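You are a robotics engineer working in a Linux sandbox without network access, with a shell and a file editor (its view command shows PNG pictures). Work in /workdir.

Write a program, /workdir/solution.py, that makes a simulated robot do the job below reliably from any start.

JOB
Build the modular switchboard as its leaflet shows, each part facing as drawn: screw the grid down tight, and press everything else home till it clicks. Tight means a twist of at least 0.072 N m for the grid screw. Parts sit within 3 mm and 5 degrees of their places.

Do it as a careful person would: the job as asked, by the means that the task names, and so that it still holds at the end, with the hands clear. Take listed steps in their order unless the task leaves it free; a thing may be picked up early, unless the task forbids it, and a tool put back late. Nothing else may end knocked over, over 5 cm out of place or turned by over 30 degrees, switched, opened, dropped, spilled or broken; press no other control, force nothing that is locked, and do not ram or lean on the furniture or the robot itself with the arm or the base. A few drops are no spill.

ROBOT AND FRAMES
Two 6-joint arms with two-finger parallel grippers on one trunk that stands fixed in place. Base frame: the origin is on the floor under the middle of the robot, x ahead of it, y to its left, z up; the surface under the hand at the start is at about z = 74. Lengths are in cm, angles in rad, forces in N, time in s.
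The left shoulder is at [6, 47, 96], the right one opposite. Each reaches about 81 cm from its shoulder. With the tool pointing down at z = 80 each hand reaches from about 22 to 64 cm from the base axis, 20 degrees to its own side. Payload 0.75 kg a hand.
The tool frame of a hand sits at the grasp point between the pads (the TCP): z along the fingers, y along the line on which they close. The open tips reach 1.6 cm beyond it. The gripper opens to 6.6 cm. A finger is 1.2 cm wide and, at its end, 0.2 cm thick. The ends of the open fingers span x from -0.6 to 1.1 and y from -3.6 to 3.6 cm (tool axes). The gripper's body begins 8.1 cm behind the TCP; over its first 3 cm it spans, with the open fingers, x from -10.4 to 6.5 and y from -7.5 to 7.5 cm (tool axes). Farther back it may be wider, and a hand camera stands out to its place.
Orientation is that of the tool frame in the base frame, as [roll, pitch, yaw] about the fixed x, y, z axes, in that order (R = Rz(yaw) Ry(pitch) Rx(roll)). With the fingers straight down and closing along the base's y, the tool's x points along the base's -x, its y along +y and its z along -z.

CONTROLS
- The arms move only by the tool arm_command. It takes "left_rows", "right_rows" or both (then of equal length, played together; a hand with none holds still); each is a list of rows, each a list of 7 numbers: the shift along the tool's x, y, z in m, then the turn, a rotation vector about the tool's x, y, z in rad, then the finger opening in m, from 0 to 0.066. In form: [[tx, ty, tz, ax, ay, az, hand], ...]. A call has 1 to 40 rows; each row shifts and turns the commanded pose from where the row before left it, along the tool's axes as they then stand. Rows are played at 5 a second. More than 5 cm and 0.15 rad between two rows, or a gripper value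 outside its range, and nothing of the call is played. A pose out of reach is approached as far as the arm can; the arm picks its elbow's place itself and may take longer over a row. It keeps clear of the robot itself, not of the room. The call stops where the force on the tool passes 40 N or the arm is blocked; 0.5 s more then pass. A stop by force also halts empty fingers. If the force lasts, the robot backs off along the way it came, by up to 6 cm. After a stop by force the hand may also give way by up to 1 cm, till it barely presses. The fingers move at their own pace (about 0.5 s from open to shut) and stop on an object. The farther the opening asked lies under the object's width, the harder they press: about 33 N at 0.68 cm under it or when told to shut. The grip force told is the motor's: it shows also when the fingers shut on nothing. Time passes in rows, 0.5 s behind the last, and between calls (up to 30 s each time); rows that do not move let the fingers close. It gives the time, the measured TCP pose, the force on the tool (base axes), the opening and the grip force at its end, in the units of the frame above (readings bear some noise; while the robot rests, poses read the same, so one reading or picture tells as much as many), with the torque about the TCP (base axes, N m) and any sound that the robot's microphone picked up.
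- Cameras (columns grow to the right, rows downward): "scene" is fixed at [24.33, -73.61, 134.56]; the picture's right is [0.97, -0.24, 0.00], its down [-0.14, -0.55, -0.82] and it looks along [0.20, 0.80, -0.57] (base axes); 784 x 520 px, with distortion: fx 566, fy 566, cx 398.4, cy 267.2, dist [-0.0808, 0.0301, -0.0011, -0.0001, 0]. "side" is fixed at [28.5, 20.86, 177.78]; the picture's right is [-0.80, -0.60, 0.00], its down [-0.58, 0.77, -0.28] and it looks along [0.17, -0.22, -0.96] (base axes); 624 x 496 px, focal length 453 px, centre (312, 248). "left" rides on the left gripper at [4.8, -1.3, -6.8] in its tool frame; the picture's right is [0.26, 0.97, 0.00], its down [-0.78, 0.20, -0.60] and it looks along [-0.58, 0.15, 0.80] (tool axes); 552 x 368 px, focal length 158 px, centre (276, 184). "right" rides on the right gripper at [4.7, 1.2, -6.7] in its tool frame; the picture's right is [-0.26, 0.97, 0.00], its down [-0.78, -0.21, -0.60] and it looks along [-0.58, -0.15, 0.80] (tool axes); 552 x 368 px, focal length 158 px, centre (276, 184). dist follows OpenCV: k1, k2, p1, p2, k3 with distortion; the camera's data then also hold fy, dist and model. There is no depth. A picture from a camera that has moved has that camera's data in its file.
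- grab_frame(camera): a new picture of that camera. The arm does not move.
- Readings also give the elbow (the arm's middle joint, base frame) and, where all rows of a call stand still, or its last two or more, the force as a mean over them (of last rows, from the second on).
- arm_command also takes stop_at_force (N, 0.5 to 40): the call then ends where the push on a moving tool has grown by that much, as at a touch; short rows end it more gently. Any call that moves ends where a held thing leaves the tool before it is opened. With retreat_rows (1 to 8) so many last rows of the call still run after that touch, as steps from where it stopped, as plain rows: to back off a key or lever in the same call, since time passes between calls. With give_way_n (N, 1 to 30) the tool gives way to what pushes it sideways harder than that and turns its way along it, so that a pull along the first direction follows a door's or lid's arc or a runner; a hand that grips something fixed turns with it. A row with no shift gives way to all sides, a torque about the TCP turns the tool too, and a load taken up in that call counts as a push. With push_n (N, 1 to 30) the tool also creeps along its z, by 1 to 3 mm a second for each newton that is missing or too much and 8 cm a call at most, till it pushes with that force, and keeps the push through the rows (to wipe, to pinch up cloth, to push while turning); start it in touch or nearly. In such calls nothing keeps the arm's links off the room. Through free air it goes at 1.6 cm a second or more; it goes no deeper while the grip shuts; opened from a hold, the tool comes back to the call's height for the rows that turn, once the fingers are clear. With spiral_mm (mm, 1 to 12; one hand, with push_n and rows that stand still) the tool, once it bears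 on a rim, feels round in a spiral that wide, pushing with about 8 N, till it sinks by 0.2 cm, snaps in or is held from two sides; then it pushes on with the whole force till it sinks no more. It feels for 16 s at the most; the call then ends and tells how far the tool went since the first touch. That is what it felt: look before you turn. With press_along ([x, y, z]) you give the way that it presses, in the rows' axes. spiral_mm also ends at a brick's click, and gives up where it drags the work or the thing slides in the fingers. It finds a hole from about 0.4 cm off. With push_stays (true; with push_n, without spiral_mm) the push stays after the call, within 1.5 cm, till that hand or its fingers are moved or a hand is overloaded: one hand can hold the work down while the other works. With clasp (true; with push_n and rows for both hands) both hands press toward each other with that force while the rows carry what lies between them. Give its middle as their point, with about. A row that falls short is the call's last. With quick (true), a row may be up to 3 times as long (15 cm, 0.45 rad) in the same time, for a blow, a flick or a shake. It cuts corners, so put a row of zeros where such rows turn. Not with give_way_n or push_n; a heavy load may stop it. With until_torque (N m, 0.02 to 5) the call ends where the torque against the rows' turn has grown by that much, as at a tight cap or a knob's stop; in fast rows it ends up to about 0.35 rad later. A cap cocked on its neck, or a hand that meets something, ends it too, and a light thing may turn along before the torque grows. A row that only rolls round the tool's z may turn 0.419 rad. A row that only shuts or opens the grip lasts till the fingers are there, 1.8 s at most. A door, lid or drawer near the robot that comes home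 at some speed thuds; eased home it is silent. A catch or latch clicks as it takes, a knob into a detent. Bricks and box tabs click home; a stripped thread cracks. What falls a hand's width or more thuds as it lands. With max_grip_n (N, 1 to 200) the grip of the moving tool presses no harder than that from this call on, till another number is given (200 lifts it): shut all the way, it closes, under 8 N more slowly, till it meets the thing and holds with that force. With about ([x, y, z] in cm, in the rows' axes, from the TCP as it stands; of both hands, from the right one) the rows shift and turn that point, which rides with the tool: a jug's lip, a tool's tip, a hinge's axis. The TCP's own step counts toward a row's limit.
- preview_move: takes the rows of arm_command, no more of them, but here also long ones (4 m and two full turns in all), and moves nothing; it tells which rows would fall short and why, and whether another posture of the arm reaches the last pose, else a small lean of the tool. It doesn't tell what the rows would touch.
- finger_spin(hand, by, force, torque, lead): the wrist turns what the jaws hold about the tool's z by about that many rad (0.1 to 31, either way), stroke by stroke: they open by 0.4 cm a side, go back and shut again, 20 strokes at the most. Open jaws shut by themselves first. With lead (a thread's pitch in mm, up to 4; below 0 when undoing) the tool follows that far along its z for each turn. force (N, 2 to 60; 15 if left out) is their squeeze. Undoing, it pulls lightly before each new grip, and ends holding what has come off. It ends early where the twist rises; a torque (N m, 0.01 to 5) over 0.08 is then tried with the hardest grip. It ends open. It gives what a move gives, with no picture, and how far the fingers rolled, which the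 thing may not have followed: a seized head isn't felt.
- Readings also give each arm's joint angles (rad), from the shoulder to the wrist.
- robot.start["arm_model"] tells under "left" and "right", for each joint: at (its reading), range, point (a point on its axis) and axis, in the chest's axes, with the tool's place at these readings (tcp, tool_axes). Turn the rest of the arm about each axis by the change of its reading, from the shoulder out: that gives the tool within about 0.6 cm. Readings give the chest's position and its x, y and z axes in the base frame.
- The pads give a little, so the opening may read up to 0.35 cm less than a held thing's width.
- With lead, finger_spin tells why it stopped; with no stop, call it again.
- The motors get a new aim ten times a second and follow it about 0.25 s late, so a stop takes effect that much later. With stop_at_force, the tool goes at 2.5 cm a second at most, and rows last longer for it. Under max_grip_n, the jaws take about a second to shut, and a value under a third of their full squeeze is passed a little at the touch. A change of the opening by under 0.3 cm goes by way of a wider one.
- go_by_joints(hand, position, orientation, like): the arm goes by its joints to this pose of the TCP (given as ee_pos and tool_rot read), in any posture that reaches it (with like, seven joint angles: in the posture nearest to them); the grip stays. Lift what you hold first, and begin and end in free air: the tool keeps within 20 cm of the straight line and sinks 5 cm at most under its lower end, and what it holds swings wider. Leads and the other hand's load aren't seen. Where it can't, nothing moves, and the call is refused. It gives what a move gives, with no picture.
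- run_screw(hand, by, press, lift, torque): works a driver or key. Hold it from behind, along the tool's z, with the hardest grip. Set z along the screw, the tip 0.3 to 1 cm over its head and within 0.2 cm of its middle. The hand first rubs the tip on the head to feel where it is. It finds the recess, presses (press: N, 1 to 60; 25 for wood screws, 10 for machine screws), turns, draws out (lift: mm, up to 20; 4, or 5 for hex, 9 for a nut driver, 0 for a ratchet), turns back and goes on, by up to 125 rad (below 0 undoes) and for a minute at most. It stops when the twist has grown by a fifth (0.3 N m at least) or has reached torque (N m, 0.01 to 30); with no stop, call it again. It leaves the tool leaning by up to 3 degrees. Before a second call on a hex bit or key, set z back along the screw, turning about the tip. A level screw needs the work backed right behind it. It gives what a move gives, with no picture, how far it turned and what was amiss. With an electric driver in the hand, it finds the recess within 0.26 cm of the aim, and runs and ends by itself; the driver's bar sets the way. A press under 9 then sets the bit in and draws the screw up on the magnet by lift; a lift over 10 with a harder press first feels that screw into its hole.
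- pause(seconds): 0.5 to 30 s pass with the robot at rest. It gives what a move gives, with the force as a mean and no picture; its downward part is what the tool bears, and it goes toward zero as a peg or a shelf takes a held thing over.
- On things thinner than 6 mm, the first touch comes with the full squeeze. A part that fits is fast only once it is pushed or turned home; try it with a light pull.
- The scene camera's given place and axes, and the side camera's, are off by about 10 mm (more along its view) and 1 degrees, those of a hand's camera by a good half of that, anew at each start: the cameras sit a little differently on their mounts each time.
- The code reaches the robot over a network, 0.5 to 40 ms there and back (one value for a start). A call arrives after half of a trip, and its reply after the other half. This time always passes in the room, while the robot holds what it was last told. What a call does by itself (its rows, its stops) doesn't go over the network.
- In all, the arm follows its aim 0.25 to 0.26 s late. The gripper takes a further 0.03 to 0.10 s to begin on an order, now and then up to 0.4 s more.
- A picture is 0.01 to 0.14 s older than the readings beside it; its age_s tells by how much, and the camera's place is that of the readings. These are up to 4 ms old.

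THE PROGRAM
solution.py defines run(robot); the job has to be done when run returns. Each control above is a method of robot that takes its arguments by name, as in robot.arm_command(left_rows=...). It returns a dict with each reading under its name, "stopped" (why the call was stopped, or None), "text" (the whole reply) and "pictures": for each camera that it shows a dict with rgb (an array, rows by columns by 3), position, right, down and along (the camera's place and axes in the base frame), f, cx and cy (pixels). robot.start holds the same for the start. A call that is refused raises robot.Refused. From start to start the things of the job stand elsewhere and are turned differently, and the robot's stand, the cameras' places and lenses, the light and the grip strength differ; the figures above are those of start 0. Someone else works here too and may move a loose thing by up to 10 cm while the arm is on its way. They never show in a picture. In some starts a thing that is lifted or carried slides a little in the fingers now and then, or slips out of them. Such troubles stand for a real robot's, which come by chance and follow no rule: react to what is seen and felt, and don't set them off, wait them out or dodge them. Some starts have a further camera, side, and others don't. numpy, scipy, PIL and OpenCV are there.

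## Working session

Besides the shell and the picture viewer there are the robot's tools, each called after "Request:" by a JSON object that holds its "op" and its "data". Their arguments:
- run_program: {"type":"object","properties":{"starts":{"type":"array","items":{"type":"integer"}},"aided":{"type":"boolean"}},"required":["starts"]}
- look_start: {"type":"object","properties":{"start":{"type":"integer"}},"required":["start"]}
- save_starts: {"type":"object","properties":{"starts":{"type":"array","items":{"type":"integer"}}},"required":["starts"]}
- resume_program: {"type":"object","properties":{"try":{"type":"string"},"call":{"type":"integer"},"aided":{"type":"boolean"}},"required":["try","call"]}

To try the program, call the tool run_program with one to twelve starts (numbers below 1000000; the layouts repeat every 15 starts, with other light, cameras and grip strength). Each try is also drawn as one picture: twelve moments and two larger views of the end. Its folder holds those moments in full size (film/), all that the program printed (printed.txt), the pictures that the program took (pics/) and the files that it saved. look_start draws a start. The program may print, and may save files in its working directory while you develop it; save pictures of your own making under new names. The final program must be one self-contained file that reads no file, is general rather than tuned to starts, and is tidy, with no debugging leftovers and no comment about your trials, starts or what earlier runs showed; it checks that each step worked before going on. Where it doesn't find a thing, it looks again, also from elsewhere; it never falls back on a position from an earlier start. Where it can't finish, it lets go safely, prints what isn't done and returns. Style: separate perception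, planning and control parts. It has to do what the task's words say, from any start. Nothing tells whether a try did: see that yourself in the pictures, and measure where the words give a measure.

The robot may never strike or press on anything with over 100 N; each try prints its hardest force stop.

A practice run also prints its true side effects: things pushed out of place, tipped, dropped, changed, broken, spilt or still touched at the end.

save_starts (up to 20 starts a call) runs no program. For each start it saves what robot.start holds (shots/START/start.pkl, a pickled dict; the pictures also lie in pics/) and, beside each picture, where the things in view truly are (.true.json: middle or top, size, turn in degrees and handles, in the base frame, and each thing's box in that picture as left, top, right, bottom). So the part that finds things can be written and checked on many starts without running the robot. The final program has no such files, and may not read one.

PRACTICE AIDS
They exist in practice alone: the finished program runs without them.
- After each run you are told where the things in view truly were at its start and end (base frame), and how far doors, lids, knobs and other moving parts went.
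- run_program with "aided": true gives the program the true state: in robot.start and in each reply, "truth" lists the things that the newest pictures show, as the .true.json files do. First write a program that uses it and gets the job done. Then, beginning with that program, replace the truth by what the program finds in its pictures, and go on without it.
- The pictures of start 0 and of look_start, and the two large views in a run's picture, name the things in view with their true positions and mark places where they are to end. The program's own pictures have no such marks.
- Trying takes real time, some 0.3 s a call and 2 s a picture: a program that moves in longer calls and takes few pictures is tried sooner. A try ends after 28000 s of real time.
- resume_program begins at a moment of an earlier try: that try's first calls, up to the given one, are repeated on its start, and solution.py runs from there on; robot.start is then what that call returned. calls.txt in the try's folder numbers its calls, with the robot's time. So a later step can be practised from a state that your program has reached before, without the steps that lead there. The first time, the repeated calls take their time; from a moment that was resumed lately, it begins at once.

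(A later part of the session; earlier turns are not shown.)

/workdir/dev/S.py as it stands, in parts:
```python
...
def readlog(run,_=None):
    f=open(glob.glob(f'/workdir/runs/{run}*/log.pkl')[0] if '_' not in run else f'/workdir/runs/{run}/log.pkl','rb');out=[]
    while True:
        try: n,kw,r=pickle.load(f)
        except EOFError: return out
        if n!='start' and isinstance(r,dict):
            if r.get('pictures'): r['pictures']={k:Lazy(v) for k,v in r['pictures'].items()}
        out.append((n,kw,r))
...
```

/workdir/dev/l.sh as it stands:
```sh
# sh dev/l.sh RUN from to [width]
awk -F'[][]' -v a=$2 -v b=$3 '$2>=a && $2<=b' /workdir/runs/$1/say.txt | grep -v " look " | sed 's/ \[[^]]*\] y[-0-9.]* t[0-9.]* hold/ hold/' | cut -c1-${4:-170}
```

Request:
{"op": "run_program", "data": {"starts": [102,103,104,105,106,107,108,109,110,111,112,113]}}

```text
start 102: the program ran to its end; ended at 2029 s after 1457 calls; force stops 0; side effects: none; picture: runs/069_start102/film.png
truly, at the start (base frame, cm): grey module grid middle [36.2, 39.0, 77.6], turned -90.0 degrees; blue neutral bar middle [52.2, -8.5, 75.9], turned -90.0 degrees; green earth bar middle [57.2, -8.5, 75.9], turned -90.0 degrees; grid screw middle [47.1, -9.9, 76.1], turned 86.0 degrees; amber indicator module middle [39.2, -22.6, 76.9], turned 93.0 degrees; white rocker switch middle [26.4, 5.7, 75.7], turned -9.0 degrees; white rocker switch middle [40.0, -17.4, 76.9], turned -90.0 degrees; white rocker switch middle [30.9, -22.8, 76.9], turned -63.0 degrees; fan regulator middle [48.5, -19.7, 77.4], turned -122.0 degrees; red power switch middle [32.5, -17.4, 76.9], turned -90.0 degrees; socket module middle [32.0, -10.4, 76.9], turned 53.0 degrees; cream blank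 module middle [28.6, -3.5, 76.9], turned 44.0 degrees; white rocker switch middle [40.2, -9.4, 76.9], turned -89.0 degrees; grey bell push middle [43.7, -5.0, 76.9], turned 71.0 degrees; white cover plate middle [51.8, 39.0, 77.7], turned -90.0 degrees; black regulator knob middle [55.7, -24.5, 75.9], turned 90.0 degrees
truly, at the end (base frame, cm): grey module grid middle [40.3, 11.9, 79.5], turned -90.0 degrees; blue neutral bar middle [43.2, 11.9, 76.5], turned -90.0 degrees; green earth bar middle [37.2, 11.9, 76.5], turned -90.0 degrees; amber indicator module middle [43.6, 17.5, 79.4], turned 90.0 degrees; white rocker switch middle [43.6, 15.2, 79.4], turned -90.0 degrees; white rocker switch middle [36.9, 8.5, 79.4], turned -90.0 degrees; white rocker switch middle [43.6, 10.7, 79.4], turned -91.0 degrees; fan regulator middle [43.6, 7.4, 79.9], turned -90.0 degrees; red power switch middle [36.9, 17.5, 79.4], turned -90.0 degrees; cream blank module middle [36.9, 10.8, 79.4], turned -90.0 degrees; white rocker switch middle [43.6, 13.0, 79.4], turned -90.0 degrees; grey bell push middle [36.9, 6.3, 79.4], turned -90.0 degrees; white cover plate middle [40.2, 11.9, 80.6], turned -90.0 degrees; black regulator knob middle [43.6, 7.4, 81.8], turned 60.0 degrees; yellow plug middle [34.4, -46.8, 75.8], turned -90.0 degrees; yellow plug middle [39.9, -50.2, 75.8], turned -90.0 degrees
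A grid screw took a twist of 0.16 N m.
A grid screw took a twist of 0.18 N m.
The switchboard is built.

start 103: the program ran to its end; ended at 2913 s after 1280 calls; force stops 0; side effects: none; picture: runs/069_start103/film.png
truly, at the start (base frame, cm): grey module grid middle [36.2, 34.0, 77.6], turned -90.0 degrees; blue neutral bar middle [52.2, -13.5, 75.9], turned -90.0 degrees; green earth bar middle [57.2, -13.5, 75.9], turned -90.0 degrees; grid screw middle [37.8, -25.2, 76.1], turned -145.0 degrees; amber indicator module middle [38.6, -19.9, 76.9], turned 68.0 degrees; white rocker switch middle [28.3, -3.1, 76.9], turned 47.0 degrees; white rocker switch middle [47.7, -14.3, 76.9], turned 179.0 degrees; white rocker switch middle [37.0, -10.7, 76.9], turned 95.0 degrees; fan regulator middle [50.1, -28.2, 77.4], turned -101.0 degrees; red power switch middle [29.5, -28.8, 76.9], turned 179.0 degrees; socket module middle [48.2, -20.5, 76.9], turned -90.0 degrees; cream blank module middle [32.4, -16.4, 76.9], turned 4.0 degrees; white rocker switch middle [29.3, -9.4, 76.9], turned -11.0 degrees; grey bell push middle [50.6, -5.8, 76.9], turned 3.0 degrees; white cover plate middle [51.8, 34.0, 77.7], turned -90.0 degrees; black regulator knob middle [36.1, -29.3, 75.9], turned -98.0 degrees
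truly, at the end (base frame, cm): grey module grid middle [40.3, 7.0, 79.5], turned -91.0 degrees; blue neutral bar middle [43.3, 6.9, 76.5], turned -91.0 degrees; green earth bar middle [37.3, 7.0, 76.5], turned -91.0 degrees; grid screw middle [27.3, 16.6, 74.4], turned 64.0 degrees; grid screw middle [40.2, -2.0, 79.4], turned -180.0 degrees; amber indicator module middle [38.6, -19.9, 76.9], turned 68.0 degrees; white rocker switch middle [28.3, -3.1, 76.9], turned 47.0 degrees; white rocker switch middle [47.7, -14.3, 76.9], turned 179.0 degrees; white rocker switch middle [37.0, -10.7, 76.9], turned 95.0 degrees; fan regulator middle [50.1, -28.2, 77.4], turned -101.0 degrees; red power switch middle [29.5, -28.8, 76.9], turned 179.0 degrees; socket module middle [48.2, -20.5, 76.9], turned -90.0 degrees; cream blank module middle [32.4, -16.4, 76.9], turned 4.0 degrees; white rocker switch middle [29.3, -9.4, 76.9], turned -11.0 degrees; grey bell push middle [50.6, -5.8, 76.9], turned 3.0 degrees; white cover plate middle [51.8, 34.0, 77.7], turned -90.0 degrees
Stopped because the grid screw is nowhere to be seen. Not done: fit the grid screw, centre the grid, tighten a grid screw, tighten a grid screw, put the screwdriver back, fit the amber indicator, fit the white rocker switch, fit the white rocker switch, fit the white rocker switch, fit the fan regulator, fit the red power switch, fit the socket, fit the cream blank, fit the white rocker switch, fit the grey bell push, fit the cover plate, fit the regulator knob

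start 104: the program ran to its end; ended at 2960 s after 1245 calls; force stops 0; side effects: none; picture: runs/069_start104/film.png
truly, at the start (base frame, cm): grey module grid middle [41.2, 29.0, 77.6], turned -90.0 degrees; blue neutral bar middle [59.3, -12.6, 75.9], turned -178.0 degrees; green earth bar middle [62.2, -18.5, 75.9], turned -90.0 degrees; grid screw middle [39.4, -29.3, 76.1], turned -119.0 degrees; amber indicator module middle [43.8, -17.6, 76.9], turned 70.0 degrees; white rocker switch middle [51.6, -11.9, 76.9], turned 85.0 degrees; white rocker switch middle [52.9, -24.4, 76.9], turned 119.0 degrees; white rocker switch middle [47.5, -34.1, 76.9], turned 29.0 degrees; fan regulator middle [46.2, -23.6, 77.4], turned -103.0 degrees; red power switch middle [31.8, -30.6, 75.7], turned -6.0 degrees; socket module middle [62.0, -36.0, 76.9], turned -131.0 degrees; cream blank module middle [35.3, -14.2, 76.9], turned 66.0 degrees; white rocker switch middle [55.7, -1.1, 76.9], turned -2.0 degrees; grey bell push middle [37.5, -21.2, 76.9], turned -90.0 degrees; white cover plate middle [56.8, 29.0, 77.7], turned -90.0 degrees; black regulator knob middle [56.9, -16.9, 75.9], turned -74.0 degrees
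truly, at the end (base frame, cm): grey module grid middle [45.2, 2.0, 79.5], turned -90.0 degrees; blue neutral bar middle [48.3, 2.0, 76.5], turned -90.0 degrees; green earth bar middle [42.3, 2.0, 76.5], turned -90.0 degrees; grid screw middle [45.3, -7.0, 79.3], turned 91.0 degrees; amber indicator module middle [43.8, -17.6, 76.9], turned 70.0 degrees; white rocker switch middle [51.6, -11.9, 76.9], turned 85.0 degrees; white rocker switch middle [52.9, -24.4, 76.9], turned 119.0 degrees; white rocker switch middle [47.5, -34.1, 76.9], turned 29.0 degrees; fan regulator middle [46.2, -23.6, 77.4], turned -103.0 degrees; red power switch middle [31.8, -30.6, 75.7], turned -6.0 degrees; socket module middle [62.0, -36.0, 76.9], turned -131.0 degrees; cream blank module middle [35.3, -14.2, 76.9], turned 66.0 degrees; white rocker switch middle [55.7, -1.1, 76.9], turned -2.0 degrees; grey bell push middle [37.5, -21.2, 76.9], turned -90.0 degrees; white cover plate middle [56.8, 29.0, 77.7], turned -90.0 degrees; black regulator knob middle [56.9, -16.9, 75.9], turned -74.0 degrees
Stopped because the grid screw is nowhere to be seen. Not done: fit the grid screw, centre the grid, tighten a grid screw, tighten a grid screw, put the screwdriver back, fit the amber indicator, fit the white rocker switch, fit the white rocker switch, fit the white rocker switch, fit the fan regulator, fit the red power switch, fit the socket, fit the cream blank, fit the white rocker switch, fit the grey bell push, fit the cover plate, fit the regulator knob

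start 105: the program ran to its end; ended at 2794 s after 2025 calls; force stops 0; side effects: none; picture: runs/069_start105/film.png
truly, at the start (base frame, cm): grey module grid middle [46.2, 29.0, 77.6], turned -90.0 degrees; blue neutral bar middle [63.4, -24.4, 75.9], turned 100.0 degrees; green earth bar middle [64.2, -16.2, 75.9], turned 2.0 degrees; grid screw middle [36.2, -9.9, 74.9], turned 55.0 degrees; grid screw middle [51.0, -24.6, 76.1], turned -160.0 degrees; amber indicator module middle [44.2, -21.4, 76.9], turned 79.0 degrees; white rocker switch middle [48.7, -15.3, 76.9], turned -62.0 degrees; white rocker switch middle [42.2, -14.8, 76.9], turned -164.0 degrees; white rocker switch middle [38.3, -32.8, 76.9], turned 166.0 degrees; fan regulator middle [58.2, -33.0, 77.4], turned -90.0 degrees; red power switch middle [44.9, -34.1, 76.9], turned 104.0 degrees; socket module middle [56.7, -26.5, 76.9], turned -178.0 degrees; cream blank module middle [50.9, -34.8, 76.9], turned 155.0 degrees; white rocker switch middle [54.9, -19.7, 76.9], turned -4.0 degrees; grey bell push middle [38.5, -21.8, 76.9], turned 4.0 degrees; white cover plate middle [61.8, 29.0, 77.7], turned -90.0 degrees
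truly, at the end (base frame, cm): grey module grid middle [50.2, 2.0, 79.5], turned -90.0 degrees; blue neutral bar middle [53.2, 1.9, 76.5], turned -91.0 degrees; green earth bar middle [47.2, 1.9, 76.5], turned 90.0 degrees; amber indicator module middle [53.6, 7.6, 79.3], turned 89.0 degrees; white rocker switch middle [53.6, 5.3, 79.4], turned -90.0 degrees; white rocker switch middle [46.8, -1.4, 79.4], turned -90.0 degrees; white rocker switch middle [53.6, 3.1, 79.4], turned -90.0 degrees; fan regulator middle [53.5, -2.6, 79.9], turned -90.0 degrees; red power switch middle [46.9, 7.6, 79.4], turned -91.0 degrees; socket module middle [46.9, 4.2, 79.4], turned -91.0 degrees; cream blank module middle [46.9, 0.8, 79.3], turned 90.0 degrees; white rocker switch middle [53.6, 0.8, 79.4], turned -91.0 degrees; grey bell push middle [46.8, -3.7, 79.4], turned -90.0 degrees; white cover plate middle [50.2, 1.9, 80.6], turned -90.0 degrees; black regulator knob middle [53.5, -2.6, 81.8], turned -86.0 degrees; blue plug middle [44.4, -50.2, 75.8], turned -90.0 degrees
A grid screw took a twist of 0.15 N m.
A grid screw took a twist of 0.16 N m.
The switchboard is built.

start 106: the program ran to its end; ended at 1860 s after 1405 calls; force stops 0; side effects: none; picture: runs/069_start106/film.png
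truly, at the start (base frame, cm): grey module grid middle [36.2, 29.0, 77.6], turned -90.0 degrees; blue neutral bar middle [52.2, -18.5, 75.9], turned -90.0 degrees; green earth bar middle [57.2, -18.5, 75.9], turned -90.0 degrees; grid screw middle [46.6, -26.8, 76.1], turned 159.0 degrees; grid screw middle [54.9, -10.8, 76.1], turned 31.0 degrees; amber indicator module middle [36.4, -33.0, 76.9], turned 134.0 degrees; white rocker switch middle [30.6, -13.4, 76.9], turned -138.0 degrees; white rocker switch middle [40.0, -27.4, 76.9], turned -90.0 degrees; white rocker switch middle [26.7, -6.2, 75.7], turned -2.0 degrees; fan regulator middle [51.6, -26.8, 77.4], turned -89.0 degrees; red power switch middle [32.5, -27.4, 76.9], turned -90.0 degrees; socket module middle [42.3, -20.7, 76.9], turned -10.0 degrees; cream blank module middle [29.3, -36.9, 76.9], turned 103.0 degrees; white rocker switch middle [43.4, -14.3, 76.9], turned -132.0 degrees; grey bell push middle [33.8, -22.0, 76.9], turned 25.0 degrees; white cover plate middle [51.8, 29.0, 77.7], turned -90.0 degrees
truly, at the end (base frame, cm): grey module grid middle [40.1, 2.0, 79.5], turned -90.0 degrees; blue neutral bar middle [43.1, 2.0, 76.5], turned -90.0 degrees; green earth bar middle [37.1, 2.0, 76.5], turned -90.0 degrees; amber indicator module middle [43.4, 7.6, 79.4], turned 90.0 degrees; white rocker switch middle [43.4, 0.9, 79.4], turned -90.0 degrees; white rocker switch middle [43.4, 3.1, 79.4], turned -90.0 degrees; white rocker switch middle [43.5, 5.4, 79.4], turned -90.0 degrees; fan regulator middle [43.4, -2.5, 79.9], turned -90.0 degrees; red power switch middle [36.8, 7.6, 79.4], turned -90.0 degrees; socket module middle [36.7, 4.3, 79.4], turned -90.0 degrees; cream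 blank module middle [36.8, 0.9, 79.5], turned 90.0 degrees; white rocker switch middle [36.7, -1.4, 79.4], turned -90.0 degrees; grey bell push middle [36.7, -3.6, 79.4], turned -90.0 degrees; white cover plate middle [40.1, 2.0, 80.6], turned 90.0 degrees; black regulator knob middle [43.4, -2.5, 81.8], turned 150.0 degrees; blue plug middle [34.4, -50.2, 75.8], turned -90.0 degrees
A grid screw took a twist of 0.16 N m.
A grid screw took a twist of 0.17 N m.
The switchboard is built.

start 107: the program ran to its end; ended at 1963 s after 1511 calls; force stops 0; side effects: none; picture: runs/069_start107/film.png
truly, at the start (base frame, cm): grey module grid middle [36.2, 34.0, 77.6], turned -90.0 degrees; blue neutral bar middle [49.0, -8.7, 75.9], turned -26.0 degrees; green earth bar middle [57.2, -13.5, 75.9], turned -90.0 degrees; grid screw middle [51.7, -27.5, 76.1], turned 11.0 degrees; amber indicator module middle [29.7, -4.2, 76.9], turned 1.0 degrees; white rocker switch middle [46.8, -15.8, 76.9], turned 17.0 degrees; white rocker switch middle [38.6, -23.8, 76.9], turned -100.0 degrees; white rocker switch middle [30.1, -30.6, 76.9], turned -177.0 degrees; fan regulator middle [39.5, -15.4, 77.4], turned 30.0 degrees; red power switch middle [32.5, -22.4, 76.9], turned -90.0 degrees; socket module middle [31.2, -16.7, 76.9], turned -55.0 degrees; cream blank module middle [35.8, -31.4, 76.9], turned -138.0 degrees; white rocker switch middle [38.8, -8.3, 76.9], turned 104.0 degrees; grey bell push middle [28.5, 17.0, 76.9], turned 129.0 degrees; white cover plate middle [51.8, 34.0, 77.7], turned -90.0 degrees; black regulator knob middle [46.9, -24.5, 75.9], turned -80.0 degrees
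truly, at the end (base frame, cm): grey module grid middle [40.1, 7.0, 79.5], turned -90.0 degrees; blue neutral bar middle [43.1, 7.0, 76.5], turned 90.0 degrees; green earth bar middle [37.1, 7.0, 76.5], turned -89.0 degrees; amber indicator module middle [43.5, 12.6, 79.4], turned -90.0 degrees; white rocker switch middle [36.7, 3.6, 79.4], turned -90.0 degrees; white rocker switch middle [43.5, 8.1, 79.4], turned -90.0 degrees; white rocker switch middle [43.4, 5.8, 79.4], turned -91.0 degrees; fan regulator middle [43.4, 2.4, 79.9], turned -90.0 degrees; red power switch middle [36.8, 12.6, 79.4], turned -91.0 degrees; socket module middle [36.8, 9.3, 79.4], turned -91.0 degrees; cream blank module middle [36.8, 5.9, 79.3], turned -91.0 degrees; white rocker switch middle [43.5, 10.3, 79.4], turned -90.0 degrees; grey bell push middle [36.7, 1.4, 79.4], turned -90.0 degrees; white cover plate middle [40.1, 7.0, 80.6], turned -90.0 degrees; black regulator knob middle [43.4, 2.4, 81.8], turned 97.0 degrees; blue plug middle [34.4, -45.2, 75.8], turned -90.0 degrees
A grid screw took a twist of 0.16 N m.
A grid screw took a twist of 0.22 N m.
The switchboard is built.

start 108: the program ran to its end; ended at 2147 s after 1689 calls; force stops 0; side effects: none; picture: runs/069_start108/film.png
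truly, at the start (base frame, cm): grey module grid middle [41.2, 29.0, 77.6], turned -90.0 degrees; blue neutral bar middle [33.5, 0.5, 75.9], turned -97.0 degrees; green earth bar middle [62.2, -18.5, 75.9], turned -90.0 degrees; grid screw middle [44.7, -27.7, 76.1], turned 43.0 degrees; grid screw middle [61.9, -38.3, 76.1], turned -48.0 degrees; amber indicator module middle [34.9, -19.5, 76.9], turned -159.0 degrees; white rocker switch middle [57.5, -11.7, 76.9], turned -68.0 degrees; white rocker switch middle [57.2, -18.7, 76.9], turned -156.0 degrees; white rocker switch middle [37.5, -33.6, 76.9], turned -90.0 degrees; fan regulator middle [54.1, -32.8, 77.4], turned -177.0 degrees; red power switch middle [39.8, -15.9, 76.9], turned -7.0 degrees; socket module middle [53.2, -25.5, 76.9], turned -90.0 degrees; cream blank module middle [46.1, -37.3, 76.9], turned 116.0 degrees; white rocker switch middle [47.9, -14.8, 76.9], turned -163.0 degrees; grey bell push middle [35.4, -26.6, 76.9], turned -112.0 degrees; white cover plate middle [56.8, 29.0, 77.7], turned -90.0 degrees
truly, at the end (base frame, cm): grey module grid middle [45.1, 1.9, 79.5], turned -90.0 degrees; blue neutral bar middle [48.1, 2.0, 76.5], turned 91.0 degrees; green earth bar middle [42.1, 1.9, 76.5], turned -89.0 degrees; amber indicator module middle [48.5, 7.5, 79.4], turned 91.0 degrees; white rocker switch middle [41.8, -1.5, 79.4], turned -90.0 degrees; white rocker switch middle [48.5, 0.8, 79.4], turned -90.0 degrees; white rocker switch middle [48.5, 5.3, 79.4], turned -89.0 degrees; fan regulator middle [48.5, -2.6, 79.9], turned -90.0 degrees; red power switch middle [41.8, 7.5, 79.4], turned -89.0 degrees; socket module middle [41.8, 4.1, 79.4], turned -90.0 degrees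; cream blank module middle [41.8, 0.8, 79.3], turned 90.0 degrees; white rocker switch middle [48.5, 3.0, 79.4], turned -90.0 degrees; grey bell push middle [41.8, -3.7, 79.4], turned -91.0 degrees; white cover plate middle [45.1, 1.9, 80.6], turned -90.0 degrees; black regulator knob middle [48.5, -2.6, 81.8], turned 179.0 degrees; blue plug middle [39.4, -50.2, 75.8], turned -90.0 degrees
A grid screw took a twist of 0.16 N m.
A grid screw took a twist of 0.17 N m.
The switchboard is built.

start 109: the program ran to its end; ended at 1943 s after 1383 calls; force stops 0; side effects: none; picture: runs/069_start109/film.png
truly, at the start (base frame, cm): grey module grid middle [36.2, 34.0, 77.6], turned -90.0 degrees; blue neutral bar middle [54.1, -9.3, 75.9], turned 136.0 degrees; green earth bar middle [58.6, -23.3, 75.9], turned -91.0 degrees; amber indicator module middle [42.1, -14.2, 76.9], turned 93.0 degrees; white rocker switch middle [32.5, -10.0, 76.9], turned -90.0 degrees; white rocker switch middle [40.0, -22.4, 76.9], turned -90.0 degrees; white rocker switch middle [29.9, -27.6, 76.9], turned -125.0 degrees; fan regulator middle [48.2, -28.0, 77.4], turned -90.0 degrees; red power switch middle [32.5, -22.4, 76.9], turned -90.0 degrees; socket module middle [48.2, -20.5, 76.9], turned -90.0 degrees; cream blank module middle [41.5, -26.6, 76.9], turned -74.0 degrees; white rocker switch middle [40.0, -10.0, 76.9], turned -90.0 degrees; grey bell push middle [32.5, -16.2, 76.9], turned -90.0 degrees; white cover plate middle [51.8, 34.0, 77.7], turned -90.0 degrees; black regulator knob middle [54.3, -30.7, 75.9], turned 110.0 degrees; wooden wall box middle [40.2, 7.0, 77.7], turned -90.0 degrees
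truly, at the end (base frame, cm): grey module grid middle [40.2, 7.0, 79.5], turned -91.0 degrees; blue neutral bar middle [43.2, 6.9, 76.5], turned -90.0 degrees; green earth bar middle [37.2, 7.0, 76.5], turned -90.0 degrees; amber indicator module middle [43.6, 12.6, 79.3], turned 90.0 degrees; white rocker switch middle [43.6, 10.3, 79.4], turned -91.0 degrees; white rocker switch middle [43.5, 5.8, 79.4], turned -91.0 degrees; white rocker switch middle [36.8, 3.6, 79.4], turned -90.0 degrees; fan regulator middle [43.5, 2.4, 79.9], turned -91.0 degrees; red power switch middle [36.9, 12.6, 79.4], turned -91.0 degrees; socket module middle [36.9, 9.3, 79.4], turned -90.0 degrees; cream blank module middle [36.9, 5.9, 79.4], turned 89.0 degrees; white rocker switch middle [43.6, 8.1, 79.4], turned -91.0 degrees; grey bell push middle [36.8, 1.4, 79.4], turned -90.0 degrees; white cover plate middle [40.2, 6.9, 80.6], turned 90.0 degrees; black regulator knob middle [43.5, 2.4, 81.8], turned -100.0 degrees; blue plug middle [34.4, -45.2, 75.8], turned -90.0 degrees
truly, parts that move: light switch rocker turns from -7 (shut) to 7 (open) degrees: 7 at the start, 7 to 7 on the way, 7 at the end
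A grid screw took a twist of 0.16 N m.
A grid screw took a twist of 0.16 N m.
The switchboard is built.

start 110: the program ran to its end; ended at 1856 s after 1361 calls; force stops 0; side effects: none; picture: runs/069_start110/film.png
truly, at the start (base frame, cm): grey module grid middle [36.2, 34.0, 77.6], turned -90.0 degrees; blue neutral bar middle [49.8, -8.9, 75.9], turned -54.0 degrees; green earth bar middle [57.2, -13.5, 75.9], turned -90.0 degrees; grid screw middle [56.4, -7.3, 76.1], turned 125.0 degrees; grid screw middle [53.4, -22.3, 76.1], turned 45.0 degrees; amber indicator module middle [43.7, -11.8, 76.9], turned -166.0 degrees; white rocker switch middle [30.6, -13.7, 76.9], turned -137.0 degrees; white rocker switch middle [26.9, -3.1, 75.7], turned -179.0 degrees; white rocker switch middle [32.5, -28.6, 76.9], turned -90.0 degrees; fan regulator middle [48.2, -28.0, 77.4], turned -90.0 degrees; red power switch middle [36.5, -15.6, 76.9], turned 12.0 degrees; socket module middle [45.2, -22.2, 76.9], turned -90.0 degrees; cream blank module middle [40.0, -28.6, 76.9], turned -90.0 degrees; white rocker switch middle [39.2, -22.5, 76.9], turned -156.0 degrees; grey bell push middle [28.5, 5.1, 76.9], turned -176.0 degrees; white cover plate middle [51.8, 34.0, 77.7], turned -90.0 degrees
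truly, at the end (base frame, cm): grey module grid middle [40.1, 6.9, 79.5], turned -90.0 degrees; blue neutral bar middle [43.1, 6.9, 76.5], turned -90.0 degrees; green earth bar middle [37.1, 6.9, 76.5], turned -90.0 degrees; amber indicator module middle [43.6, 12.5, 79.3], turned 90.0 degrees; white rocker switch middle [43.5, 5.8, 79.4], turned -91.0 degrees; white rocker switch middle [43.5, 10.3, 79.4], turned -90.0 degrees; white rocker switch middle [43.5, 8.0, 79.4], turned -90.0 degrees; fan regulator middle [43.4, 2.4, 79.9], turned -91.0 degrees; red power switch middle [36.8, 12.6, 79.4], turned -90.0 degrees; socket module middle [36.8, 9.2, 79.4], turned -90.0 degrees; cream blank module middle [36.8, 5.8, 79.3], turned 90.0 degrees; white rocker switch middle [36.8, 3.6, 79.4], turned -90.0 degrees; grey bell push middle [36.7, 1.3, 79.4], turned -90.0 degrees; white cover plate middle [40.1, 6.9, 80.6], turned -90.0 degrees; black regulator knob middle [43.4, 2.4, 81.8], turned 77.0 degrees; blue plug middle [34.4, -45.2, 75.8], turned -90.0 degrees
A grid screw took a twist of 0.15 N m.
A grid screw took a twist of 0.17 N m.
The switchboard is built.

start 111: the program ran to its end; ended at 2147 s after 1514 calls; force stops 0; side effects: none; picture: runs/069_start111/film.png
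truly, at the start (base frame, cm): grey module grid middle [36.2, 24.0, 77.6], turned -90.0 degrees; blue neutral bar middle [53.6, -17.1, 75.9], turned -177.0 degrees; green earth bar middle [57.2, -23.5, 75.9], turned -90.0 degrees; grid screw middle [55.9, -31.7, 76.6], turned 90.0 degrees; grid screw middle [50.8, -13.8, 76.1], turned -27.0 degrees; amber indicator module middle [31.3, -40.6, 76.9], turned -34.0 degrees; white rocker switch middle [33.7, -18.2, 76.9], turned 67.0 degrees; white rocker switch middle [40.0, -32.4, 76.9], turned -90.0 degrees; white rocker switch middle [29.9, -27.0, 76.9], turned 85.0 degrees; fan regulator middle [48.8, -39.3, 77.4], turned 155.0 degrees; red power switch middle [32.5, -32.4, 76.9], turned -90.0 degrees; socket module middle [49.0, -31.3, 76.9], turned 24.0 degrees; cream blank module middle [37.1, -26.5, 76.9], turned -30.0 degrees; white rocker switch middle [52.2, -22.0, 76.9], turned 146.0 degrees; grey bell push middle [46.1, -22.3, 76.9], turned -11.0 degrees; white cover plate middle [51.8, 24.0, 77.7], turned -90.0 degrees
truly, at the end (base frame, cm): grey module grid middle [40.0, -3.0, 79.5], turned -90.0 degrees; blue neutral bar middle [43.1, -3.1, 76.5], turned -90.0 degrees; green earth bar middle [37.1, -3.0, 76.5], turned -90.0 degrees; amber indicator module middle [43.4, 2.6, 79.4], turned -90.0 degrees; white rocker switch middle [36.7, -6.3, 79.4], turned -90.0 degrees; white rocker switch middle [43.4, 0.4, 79.4], turned -90.0 degrees; white rocker switch middle [43.4, -1.8, 79.4], turned -90.0 degrees; fan regulator middle [43.4, -7.5, 79.9], turned -90.0 degrees; red power switch middle [36.7, 2.7, 79.4], turned -90.0 degrees; socket module middle [36.7, -0.7, 79.4], turned -90.0 degrees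; cream blank module middle [36.7, -4.1, 79.4], turned -90.0 degrees; white rocker switch middle [43.4, -4.1, 79.4], turned -90.0 degrees; grey bell push middle [36.7, -8.6, 79.4], turned -90.0 degrees; white cover plate middle [40.1, -3.1, 80.6], turned -90.0 degrees; black regulator knob middle [43.4, -7.5, 81.8], turned 91.0 degrees; red plug middle [34.4, -48.6, 75.8], turned -90.0 degrees
A grid screw took a twist of 0.17 N m.
A grid screw took a twist of 0.17 N m.
The switchboard is built.

start 112: the program ran to its end; ended at 2694 s after 849 calls; force stops 0; side effects: none; picture: runs/069_start112/film.png
truly, at the start (base frame, cm): grey module grid middle [36.2, 44.0, 77.6], turned -90.0 degrees; blue neutral bar middle [52.2, -3.5, 75.9], turned -90.0 degrees; green earth bar middle [57.2, -3.5, 75.9], turned -90.0 degrees; grid screw middle [53.5, -14.5, 76.1], turned 102.0 degrees; grid screw middle [26.6, -6.0, 74.9], turned -89.0 degrees; amber indicator module middle [40.0, -6.2, 76.9], turned -90.0 degrees; white rocker switch middle [29.1, 9.1, 76.9], turned -1.0 degrees; white rocker switch middle [28.5, -0.3, 76.9], turned -65.0 degrees; white rocker switch middle [29.0, -20.9, 76.9], turned -31.0 degrees; fan regulator middle [56.6, -21.2, 77.4], turned -115.0 degrees; red power switch middle [29.4, -13.9, 76.9], turned -75.0 degrees; socket module middle [48.2, -10.5, 76.9], turned -90.0 degrees; cream blank module middle [47.5, -3.3, 76.9], turned -140.0 degrees; white rocker switch middle [36.0, -18.0, 76.9], turned -172.0 degrees; grey bell push middle [50.2, -19.1, 76.9], turned -16.0 degrees; white cover plate middle [51.8, 44.0, 77.7], turned -90.0 degrees
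truly, at the end (base frame, cm): grey module grid middle [36.2, 44.0, 77.6], turned -90.0 degrees; blue neutral bar middle [43.2, 17.0, 76.5], turned -90.0 degrees; green earth bar middle [51.4, -25.1, 76.3], turned -120.0 degrees; grid screw middle [53.5, -14.5, 76.1], turned 102.0 degrees; grid screw middle [26.6, -6.0, 74.9], turned -89.0 degrees; amber indicator module middle [33.9, 1.4, 76.9], turned -90.0 degrees; white rocker switch middle [29.1, 9.1, 76.9], turned -1.0 degrees; white rocker switch middle [41.6, -11.9, 76.9], turned -30.0 degrees; white rocker switch middle [29.0, -20.9, 76.9], turned -31.0 degrees; fan regulator middle [56.6, -21.2, 77.4], turned -115.0 degrees; red power switch middle [29.4, -13.9, 76.9], turned -75.0 degrees; socket module middle [48.2, -10.5, 76.9], turned -90.0 degrees; cream blank module middle [47.5, -3.3, 76.9], turned -140.0 degrees; white rocker switch middle [36.0, -18.0, 76.9], turned -172.0 degrees; grey bell push middle [50.2, -19.1, 76.9], turned -16.0 degrees; white cover plate middle [51.8, 44.0, 77.7], turned -90.0 degrees
Stopped because the green earth bar is nowhere to be seen. Not done: fit the green earth bar, fit the module grid, fit the grid screw, fit the grid screw, centre the grid, tighten a grid screw, tighten a grid screw, put the screwdriver back, fit the amber indicator, fit the white rocker switch, fit the white rocker switch, fit the white rocker switch, fit the fan regulator, fit the red power switch, fit the socket, fit the cream blank, fit the white rocker switch, fit the grey bell push, fit the cover plate, fit the regulator knob

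start 113: the program ran to its end; ended at 2451 s after 1713 calls; force stops 0; side effects: none; picture: runs/069_start113/film.png
truly, at the start (base frame, cm): grey module grid middle [46.2, 29.0, 77.6], turned -90.0 degrees; blue neutral bar middle [59.2, -14.2, 75.9], turned -170.0 degrees; green earth bar middle [61.2, -18.6, 75.9], turned -173.0 degrees; amber indicator module middle [50.0, -21.2, 76.9], turned -90.0 degrees; white rocker switch middle [41.5, -13.9, 76.9], turned -10.0 degrees; white rocker switch middle [50.0, -27.4, 76.9], turned -90.0 degrees; white rocker switch middle [40.5, -35.1, 76.9], turned 0.0 degrees; fan regulator middle [56.5, -33.8, 77.4], turned -70.0 degrees; red power switch middle [39.0, -27.1, 76.9], turned 143.0 degrees; socket module middle [59.7, -25.3, 76.9], turned -131.0 degrees; cream blank module middle [47.0, -33.6, 76.9], turned -158.0 degrees; white rocker switch middle [47.5, -13.8, 76.9], turned 128.0 degrees; grey bell push middle [36.7, -9.2, 75.7], turned 7.0 degrees; white cover plate middle [61.8, 29.0, 77.7], turned -90.0 degrees; black regulator knob middle [65.7, -34.5, 75.9], turned 90.0 degrees; wooden wall box middle [50.2, 2.0, 77.7], turned -90.0 degrees
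truly, at the end (base frame, cm): grey module grid middle [50.2, 2.0, 79.5], turned -91.0 degrees; blue neutral bar middle [53.2, 1.9, 76.5], turned -90.0 degrees; green earth bar middle [47.2, 2.0, 76.5], turned -91.0 degrees; amber indicator module middle [53.6, 7.5, 79.4], turned 90.0 degrees; white rocker switch middle [53.5, 3.0, 79.4], turned -90.0 degrees; white rocker switch middle [53.5, 0.8, 79.4], turned -90.0 degrees; white rocker switch middle [46.8, -1.4, 79.4], turned -91.0 degrees; fan regulator middle [53.4, -2.6, 79.9], turned -90.0 degrees; red power switch middle [46.9, 7.6, 79.4], turned -91.0 degrees; socket module middle [46.8, 4.3, 79.4], turned -91.0 degrees; cream blank module middle [46.8, 0.9, 79.4], turned -91.0 degrees; white rocker switch middle [53.6, 5.3, 79.4], turned -90.0 degrees; grey bell push middle [46.7, -3.6, 79.4], turned -91.0 degrees; white cover plate middle [50.2, 1.9, 80.6], turned -91.0 degrees; black regulator knob middle [53.4, -2.6, 81.8], turned 121.0 degrees; blue plug middle [44.4, -50.2, 75.8], turned -90.0 degrees
A grid screw took a twist of 0.15 N m.
A grid screw took a twist of 0.16 N m.
The switchboard is built.
```

```bash
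cd /workdir; grep -c FAILURE runs/069*/say.txt; for s in 103 104 112; do echo == $s; grep -E "PLAN|FAILURE|  !|lost|found grid|found green" runs/069_start$s/say.txt | cut -c1-170 | tail -14; done
```

```text
runs/069_start102/say.txt:1
runs/069_start103/say.txt:4
runs/069_start104/say.txt:4
runs/069_start105/say.txt:2
runs/069_start106/say.txt:0
runs/069_start107/say.txt:0
runs/069_start108/say.txt:0
runs/069_start109/say.txt:1
runs/069_start110/say.txt:0
runs/069_start111/say.txt:4
runs/069_start112/say.txt:15
runs/069_start113/say.txt:2
== 103
[168] PLAN green earth bar [17.13 -20.56 -0. ] y-0.1 t0.2 right 6.75 True tool [17.12 -22.78 1.98] y90.0 t17.9 [-3. -2.23 2.74] y90.0 t18.0
[195] PLAN module grid [-4.01 27.02 2.27] y0.1 t0.2 left 0.0 True tool [-4.01 27.8 3.5 ] y-89.9 t0.2 [-0. 0.79 5.33] y-90.0 t0.0
[235] PLAN grid screw [-2.38 -32.23 0.01] y-0.0 t0.0 right 3.05 True tool [-2.28 -32.23 2.89] y-0.0 t12.0 [0.05 -8.92 6.53] y60.0 t12.0
[375] PLAN grid screw [15.76 -28.75 0.51] y0.0 t0.0 right 11.68 True tool [15.76 -29.25 3.28] y90.0 t42.0 [-0.25 8.56 6.42] y60.0 t42.0
[399] FAILURE the grid screw has shifted in the fingers
[412] PLAN grid screw [-10.6 8.5 0. ] y0.0 t0.0 left 3.14 True tool [-10.5 8.5 2.88] y-0.0 t12.0 [0.05 9.08 6.53] y60.0 t12.0
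[417] lost grid screw [-10.6 8.5 0. ] y0.0 t0.0
[417] FAILURE the grid screw is not where it was
[605] lost white rocker switch [-3.2 -17.71 0.02] y-174.4 t0.1
[791] lost cream blank [-7.8 -23.41 0.01] y94.1 t0.1
[1007] lost white rocker switch [-10.93 -16.41 0. ] y79.0 t0.4
[1109] FAILURE the grid screw is nowhere to be seen
[1256] lost white rocker switch [-7.76 -23.43 0.06] y93.8 t0.6
[1276] FAILURE the grid screw is nowhere to be seen
== 104
[135] found grid screw [-5.84 -31.3 -0. ] y-0.0 t0.0 0.82 0.0
[135] PLAN blue neutral bar [14.15 -14.62 0.13] y92.1 t0.2 right 6.19 True tool [11.91 -14.7 2.11] y2.1 t18.2 [3. -2.23 2.74] y90.0 t18.0
[165] PLAN green earth bar [17.1 -20.56 0.06] y0.2 t0.2 right 13.25 True tool [17.11 -23.44 1.83] y-89.8 t18.1 [-3. -2.87 2.53] y-90.0 t18.0
[200] PLAN module grid [-3.97 27.05 2.31] y-0.0 t0.3 left 0.87 True tool [-3.97 28.07 3.59] y-90.0 t11.7 [-0. 1.03 5.38] y-90.0 t12.0
[236] PLAN grid screw [-5.84 -31.3 -0. ] y-0.0 t0.0 right 3.05 True tool [-5.93 -31.3 2.88] y180.0 t12.0 [0.08 -8.95 6.53] y30.0 t12.0
[382] PLAN grid screw [11.34 -7.64 0.01] y0.0 t0.0 right 31.12 [-10.6 7. 0. ] y0.0 t0.0 tool [11.21 -7.71 2.88] y30.0 t24.0 [-10.73 6.93 2.87] y30.0 t24.0
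[392] lost grid screw [11.34 -7.63 0. ] y0.0 t0.1
[392] FAILURE something keeps the hand from the grid screw
[411] found grid screw [11.29 -7.62 0.02] y-0.0 t0.1 0.0
[411] PLAN grid screw [11.29 -7.62 0.02] y-0.0 t0.1 right 27.34 [-4.6 -35. 0. ] y0.0 t0.0 tool [11.22 -7.76 2.89] y60.0 t24.1 [-4.67 -35.13 2.87] y60.0 t24.0
[419] lost grid screw [11.26 -7.57 0.02] y-0.0 t0.3
[419] FAILURE something keeps the hand from the grid screw
[1109] FAILURE the grid screw is nowhere to be seen
[1241] FAILURE the grid screw is nowhere to be seen
== 112
[768] FAILURE no hand can take the green earth bar where it lies
[787] found green earth bar [10.65 -41.81 0.95] y58.0 t90.1 0.0
[787] lost green earth bar [10.65 -41.81 0.95] y58.0 t90.1
[787] FAILURE no hand can take the green earth bar where it lies
[806] found green earth bar [10.64 -41.83 1.03] y80.9 t88.9 0.0
[806] lost green earth bar [10.64 -41.83 1.03] y80.9 t88.9
[806] FAILURE no hand can take the green earth bar where it lies
[825] found green earth bar [10.61 -41.82 1.05] y81.5 t88.9 0.0
[825] lost green earth bar [10.61 -41.82 1.05] y81.5 t88.9
[825] FAILURE no hand can take the green earth bar where it lies
[844] found green earth bar [10.67 -41.84 0.91] y46.9 t90.6 0.0
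[844] lost green earth bar [10.67 -41.84 0.91] y46.9 t90.6
[844] FAILURE no hand can take the green earth bar where it lies
[845] FAILURE the green earth bar is nowhere to be seen
```

```bash
cd /workdir && sh dev/l.sh 069_start103 375 418 170 | grep -v look; echo; sh dev/l.sh 069_start104 382 440 170 | grep -v look; echo; grep -E "PLAN|FAILURE|  !| at |held|set down|turned" runs/069_start112/say.txt | cut -c1-190 | sed -n 4,26p
```

```text
[375] SEAT 5 fit the grid screw call 375 t 497.2
[375] PLAN grid screw [15.76 -28.75 0.51] y0.0 t0.0 right 11.68 True tool [15.76 -29.25 3.28] y90.0 t42.0 [-0.25 8.56 6.42] y60.0 t42.0
[378] confirm grid screw 0.88 <-9 -11 -0|0.0 -0.1 0.0> 0.0
[378] outline <-9 -11 -0|0.0 -0.1 0.0>
[381] confirm grid screw 0.79 <-8 -3 -0|-0.0 0.0 0.0> 0.0
[381] outline <-8 -3 -0|-0.0 0.0 0.0>
[383] at <-3 7 -1|0.1 -0.2 0.1> [1.5 0.2 1.3]
[386] held 33 49 <2 0 0|-0.4 0.1 0.0> w 0.79
[389] tip 0.73 [-0.07 -0.15 -0.04] [-0.03 -0.1 -0.12] [5.47 -4.35 2.21]
[392] align 2.3 0.36 <14 -18 146|-1.5 -3.0 0.0> box 234 240 hold 37 50 <2 4 -0|-2.8 0.1 -0.2> -0.1
[394] align 2.3 0.06 <6 4 2|0.1 -0.0 0.0> box 212 226 hold 37 50 <2 4 -0|-2.8 0.1 -0.2> -0.1
[395] dab 2.1 <-2 -7 206|0.0 0.1 -0.2>
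[396] dab 1.7 <10 16 200|0.4 -0.0 -0.1>
[397] gauge 0.62
[399] turned 0.5 0.52 [-0.9 7.84 8.15] y56.8 t41.4 [-0.11 8.94 4.85] y-0.3 t0.3
[399] FAILURE the grid screw has shifted in the fingers
[410] set down <-106 50 10|0.2 0.4 1.0> [-0.3 3.5 3.5]
[412] PLAN grid screw [-10.6 8.5 0. ] y0.0 t0.0 left 3.14 True tool [-10.5 8.5 2.88] y-0.0 t12.0 [0.05 9.08 6.53] y60.0 t12.0
[417] confirm grid screw 0.0
[417] lost grid screw [-10.6 8.5 0. ] y0.0 t0.0
[417] FAILURE the grid screw is not where it was

[382] SEAT 5 fit the grid screw call 382 t 545.4
[382] PLAN grid screw [11.34 -7.64 0.01] y0.0 t0.0 right 31.12 [-10.6 7. 0. ] y0.0 t0.0 tool [11.21 -7.71 2.88] y30.0 t24.0 [-10.73 6.93 2.87] y30.0 t24.0
[385] confirm grid screw 0.91 <5 2 -1|0.1 -0.0 0.0> 0.0
[385] outline <5 2 -1|0.1 -0.0 0.0>
[390] confirm grid screw 0.81 <-4 -2 -0|0.0 -0.0 -0.0> 0.0
[390] outline <-4 -2 -0|0.0 -0.0 -0.0>
[392] at <37 -1 71|0.7 -0.5 -0.9> [1.7 0.3 7.2]
[392] lost grid screw [11.34 -7.63 0. ] y0.0 t0.1
[392] FAILURE something keeps the hand from the grid screw
[411] identify grid screw [11.33 -7.58 0. ] y-0.0 t0.0 [11.29 -7.62 0.02] y-0.0 t0.1
[411] found grid screw [11.29 -7.62 0.02] y-0.0 t0.1 0.0
[411] PLAN grid screw [11.29 -7.62 0.02] y-0.0 t0.1 right 27.34 [-4.6 -35. 0. ] y0.0 t0.0 tool [11.22 -7.76 2.89] y60.0 t24.1 [-4.67 -35.13 2.87] y60.0 t24.0
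[414] confirm grid screw 0.68 <2 4 -0|0.1 0.0 0.0> 0.0
[414] outline <2 4 -0|0.1 0.0 0.0>
[417] confirm grid screw 0.71 <-5 1 -0|0.1 0.0 -0.0> 0.0
[417] outline <-5 1 -0|0.1 0.0 -0.0>
[419] at <51 -11 61|0.7 -0.6 -0.6> [-5.5 -5.8 4.2]
[419] lost grid screw [11.26 -7.57 0.02] y-0.0 t0.3
[419] FAILURE something keeps the hand from the grid screw
[438] identify grid screw [17.16 -7.34 1.54] y170.0 t140.0 None

[168] PLAN white rocker switch [-11.71 -17.32 0.03] y25.2 t0.2 right 5.0 [ 1.4 -29. 0. ] y60.0 t0.0 tool [-11.85 -17.02 4.16] y115.2 t0.2 [ 1.11 -28.83 4.13] y150.0 t0.0
[178] at <9 -0 -2|-0.1 -0.1 0.0> [-1.3 -6.1 1.3]
[181] held 72 74 <-10 -0 1|-0.0 -0.4 0.1> w 4.38
[188] set down <-6 8 -2|0.1 0.1 -0.0> [-3.3 -1.6 5.4]
[190] PLAN green earth bar [17.07 -20.54 0.06] y0.2 t0.0 right 30.4 [-10.6 -15.5 0. ] y0.0 t0.0 tool [17.07 -22.34 2.73] y90.2 t42.0 [-10.6 -17.3 2.67] y90.0 t42.0
[200] at <6 3 22|0.2 -0.2 0.1> [2.9 1.1 5.1]
[203] held 49 60 <-1 -3 -1|0.3 -0.3 -0.4> w 0.68
[210] set down <8 10 11|0.5 -0.0 -0.0> [-1.3 -2.9 4.9]
[212] PLAN green earth bar [-10.6 -15.5 0. ] y0.0 t0.0 left 1.38 True tool [-10.6 -13.64 1.93] y-90.0 t0.0 [-3. 1.86 2.69] y-90.0 t0.0
[217] FAILURE the green earth bar is not where it was
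[563] FAILURE the green earth bar is nowhere to be seen
[635] FAILURE no hand can take the green earth bar where it lies
[654] FAILURE no hand can take the green earth bar where it lies
[673] FAILURE no hand can take the green earth bar where it lies
[692] FAILURE no hand can take the green earth bar where it lies
[711] FAILURE no hand can take the green earth bar where it lies
[730] FAILURE no hand can take the green earth bar where it lies
[749] FAILURE no hand can take the green earth bar where it lies
[768] FAILURE no hand can take the green earth bar where it lies
[787] FAILURE no hand can take the green earth bar where it lies
[806] FAILURE no hand can take the green earth bar where it lies
[825] FAILURE no hand can take the green earth bar where it lies
[844] FAILURE no hand can take the green earth bar where it lies
```

```bash
cd /workdir && cat > /tmp/a.py <<'E'
from dev.S import *
np.set_printoptions(precision=2,suppress=True,linewidth=200)
for run,a,b,side in (('069_start112',200,214,'right'),('069_start103',399,413,'right'),('069_start104',388,394,'right')):
    L=readlog(run);print(run)
    for i,(n,kw,r) in list(enumerate(L))[a:b]:
        if n=='grab_frame': print(i,n);continue
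        if isinstance(r,str): print(i,n,r[:100]);continue
        rows=kw.get(side+'_rows',[[0]*7])
        print(i,n,len(rows),round(rows[-1][-1]*100,2),r[side+'_ee_pos'],r[side+'_contact_force'],r[side+'_width'],r[side+'_grip_force'],r.get('stopped') or '',r.get('heard') or '', 'OOR' if 'reach' in r['text'] else '',np.array(kw.get('position',[])))
E
python3 - < /tmp/a.py; sed -n '/^def bar/,/^$/p' src/b_models.py; python3 -m dev.show 1 069_start112:203,206,217 069_start104:390,417 069_start103:404
```

```text
069_start112
200 go_by_joints 1 0 [57.22, -5.01, 78.08] [2.9, 1.1, 5.1] 1.66 0.0    [57.2  -4.87 78.17]
201 arm_command 5 0.0 [57.27, -5.0, 78.1] [4.7, 1.4, 8.2] 0.68 33.2    []
202 arm_command 3 0.0 [57.23, -5.0, 79.69] [11.8, 5.3, -3.9] 0.68 33.1    []
203 grab_frame
204 arm_command 19 0.0 [29.38, 0.0, 79.01] [-2.2, -3.6, 3.6] 0.68 32.5    []
205 go_by_joints 1 0 [29.49, -0.14, 79.01] [3.7, 4.2, -4.9] 0.68 33.0    [29.96  0.26 80.78]
206 grab_frame
207 arm_command 5 0.0 [29.45, -0.11, 78.43] [-2.1, -2.7, 1.7] 0.68 33.3    []
208 go_by_joints 1 0 [29.46, -0.1, 78.36] [-1.5, -3.1, 2.0] 0.68 32.9    [29.86  0.37 79.02]
209 arm_command 4 0.0 [29.5, -0.09, 78.11] [-0.9, -2.6, 3.3] 0.68 32.8    []
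210 go_by_joints 1 0 [29.53, -0.05, 78.09] [-1.3, -2.9, 4.9] 0.68 33.2    [29.66  0.21 78.43]
211 arm_command 4 1.78 [29.53, -0.09, 77.95] [-0.4, -1.6, 3.2] 1.79 0.6    []
212 arm_command 6 1.78 [29.57, -0.09, 80.5] [2.5, 4.3, -5.2] 1.79 0.7    []
213 arm_command 31 1.78 [35.0, -46.85, 106.21] [-1.6, -0.6, -1.4] 1.79 0.4    []
069_start103
399 grab_frame
400 arm_command 3 0.0 [41.98, 14.6, 83.38] [2.8, 4.4, -3.7] 0.78 27.3    []
401 arm_command 11 0.0 [30.72, 12.88, 79.0] [-3.0, -6.2, 2.1] 0.79 27.3    []
402 go_by_joints 1 0 [30.53, 12.91, 78.99] [3.7, 7.9, -3.4] 0.79 27.1    [30.69 13.69 81.81]
403 grab_frame
404 arm_command 40 0.0 [30.49, 13.51, 79.01] [-1.8, -1.8, 0.3] 0.79 27.1    []
405 arm_command 40 0.0 [30.5, 13.87, 79.03] [-2.2, -3.9, 2.4] 0.79 27.1    []
406 arm_command 40 0.0 [30.77, 14.14, 78.79] [-3.0, -5.4, 1.8] 0.79 26.8    []
407 arm_command 30 0.0 [29.9, 14.89, 78.91] [-6.1, -6.6, 1.6] 0.79 27.1    []
408 go_by_joints 1 0 [29.85, 14.78, 78.83] [2.9, 10.5, -3.6] 0.79 27.2    [31.41 14.98 81.62]
409 arm_command 5 0.0 [29.86, 14.9, 78.62] [-6.9, -8.4, 7.5] 0.8 27.1    []
410 go_by_joints 1 0 [29.86, 14.91, 78.63] [-0.3, 3.5, 3.5] 0.8 26.8    [31.24 14.67 79.62]
411 arm_command 4 1.25 [29.77, 14.8, 78.44] [-0.3, 3.8, 1.3] 1.16 0.1    []
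412 arm_command 4 1.25 [29.66, 14.63, 80.66] [1.8, 4.4, -2.9] 1.2 0.0    []
069_start104
388 go_by_joints 1 0 [56.11, -4.88, 79.9] [1.0, 0.9, -3.2] 1.8 0.1    [56.79 -4.09 83.2 ]
389 go_by_joints 1 0 [56.1, -4.84, 79.7] [-4.3, -4.1, 1.3] 1.8 0.1    [56.36 -4.39 80.68]
390 grab_frame
391 arm_command 4 1.8 [56.32, -4.87, 78.74] [2.1, -0.1, 6.5] 1.8 0.1    []
392 go_by_joints 1 0 [56.35, -4.87, 78.7] [1.7, 0.3, 7.2] 1.8 0.0    [55.98 -4.6  78.51]
393 arm_command 6 1.8 [56.39, -4.83, 82.9] [3.1, 2.6, -3.8] 1.8 0.1    []
def bar(name, colour):
    shape = Shape(frame(0.9, 3.5, 0, 1) + frame(0.39, 2.07, 1, 1.35) + both(lambda s: circle(0.27, 1, 0, s * PEG_Y)),
                  block(0.9, 3.5, 0, 1) + block(0.39, 2.07, 1, 1.35))
    spots = (patches(colour, lattice([-0.6, 0.6], [-2.45, 2.45], [1])) + coat(colour, 0.9, 3.5, 0.5)
             + patches(BRASS, lattice([0], [-1, 0, 1], [1.35]))
             + patches(colour, lattice([0], [-2, -1, 0, 1, 2], [0]), -Z))
    grips = ([((0, y, 0.8), X, 1.8) for y in (0, -2.2, 2.2)] + [((0, y, 0.5), Z, 1.0) for y in (-3, 3)]
             + [((0, y, 1.6), X, 0.78) for y in (0, -1.3, 1.3)])
    return Kind(name, shape, spots, grips, 2, 2)
```

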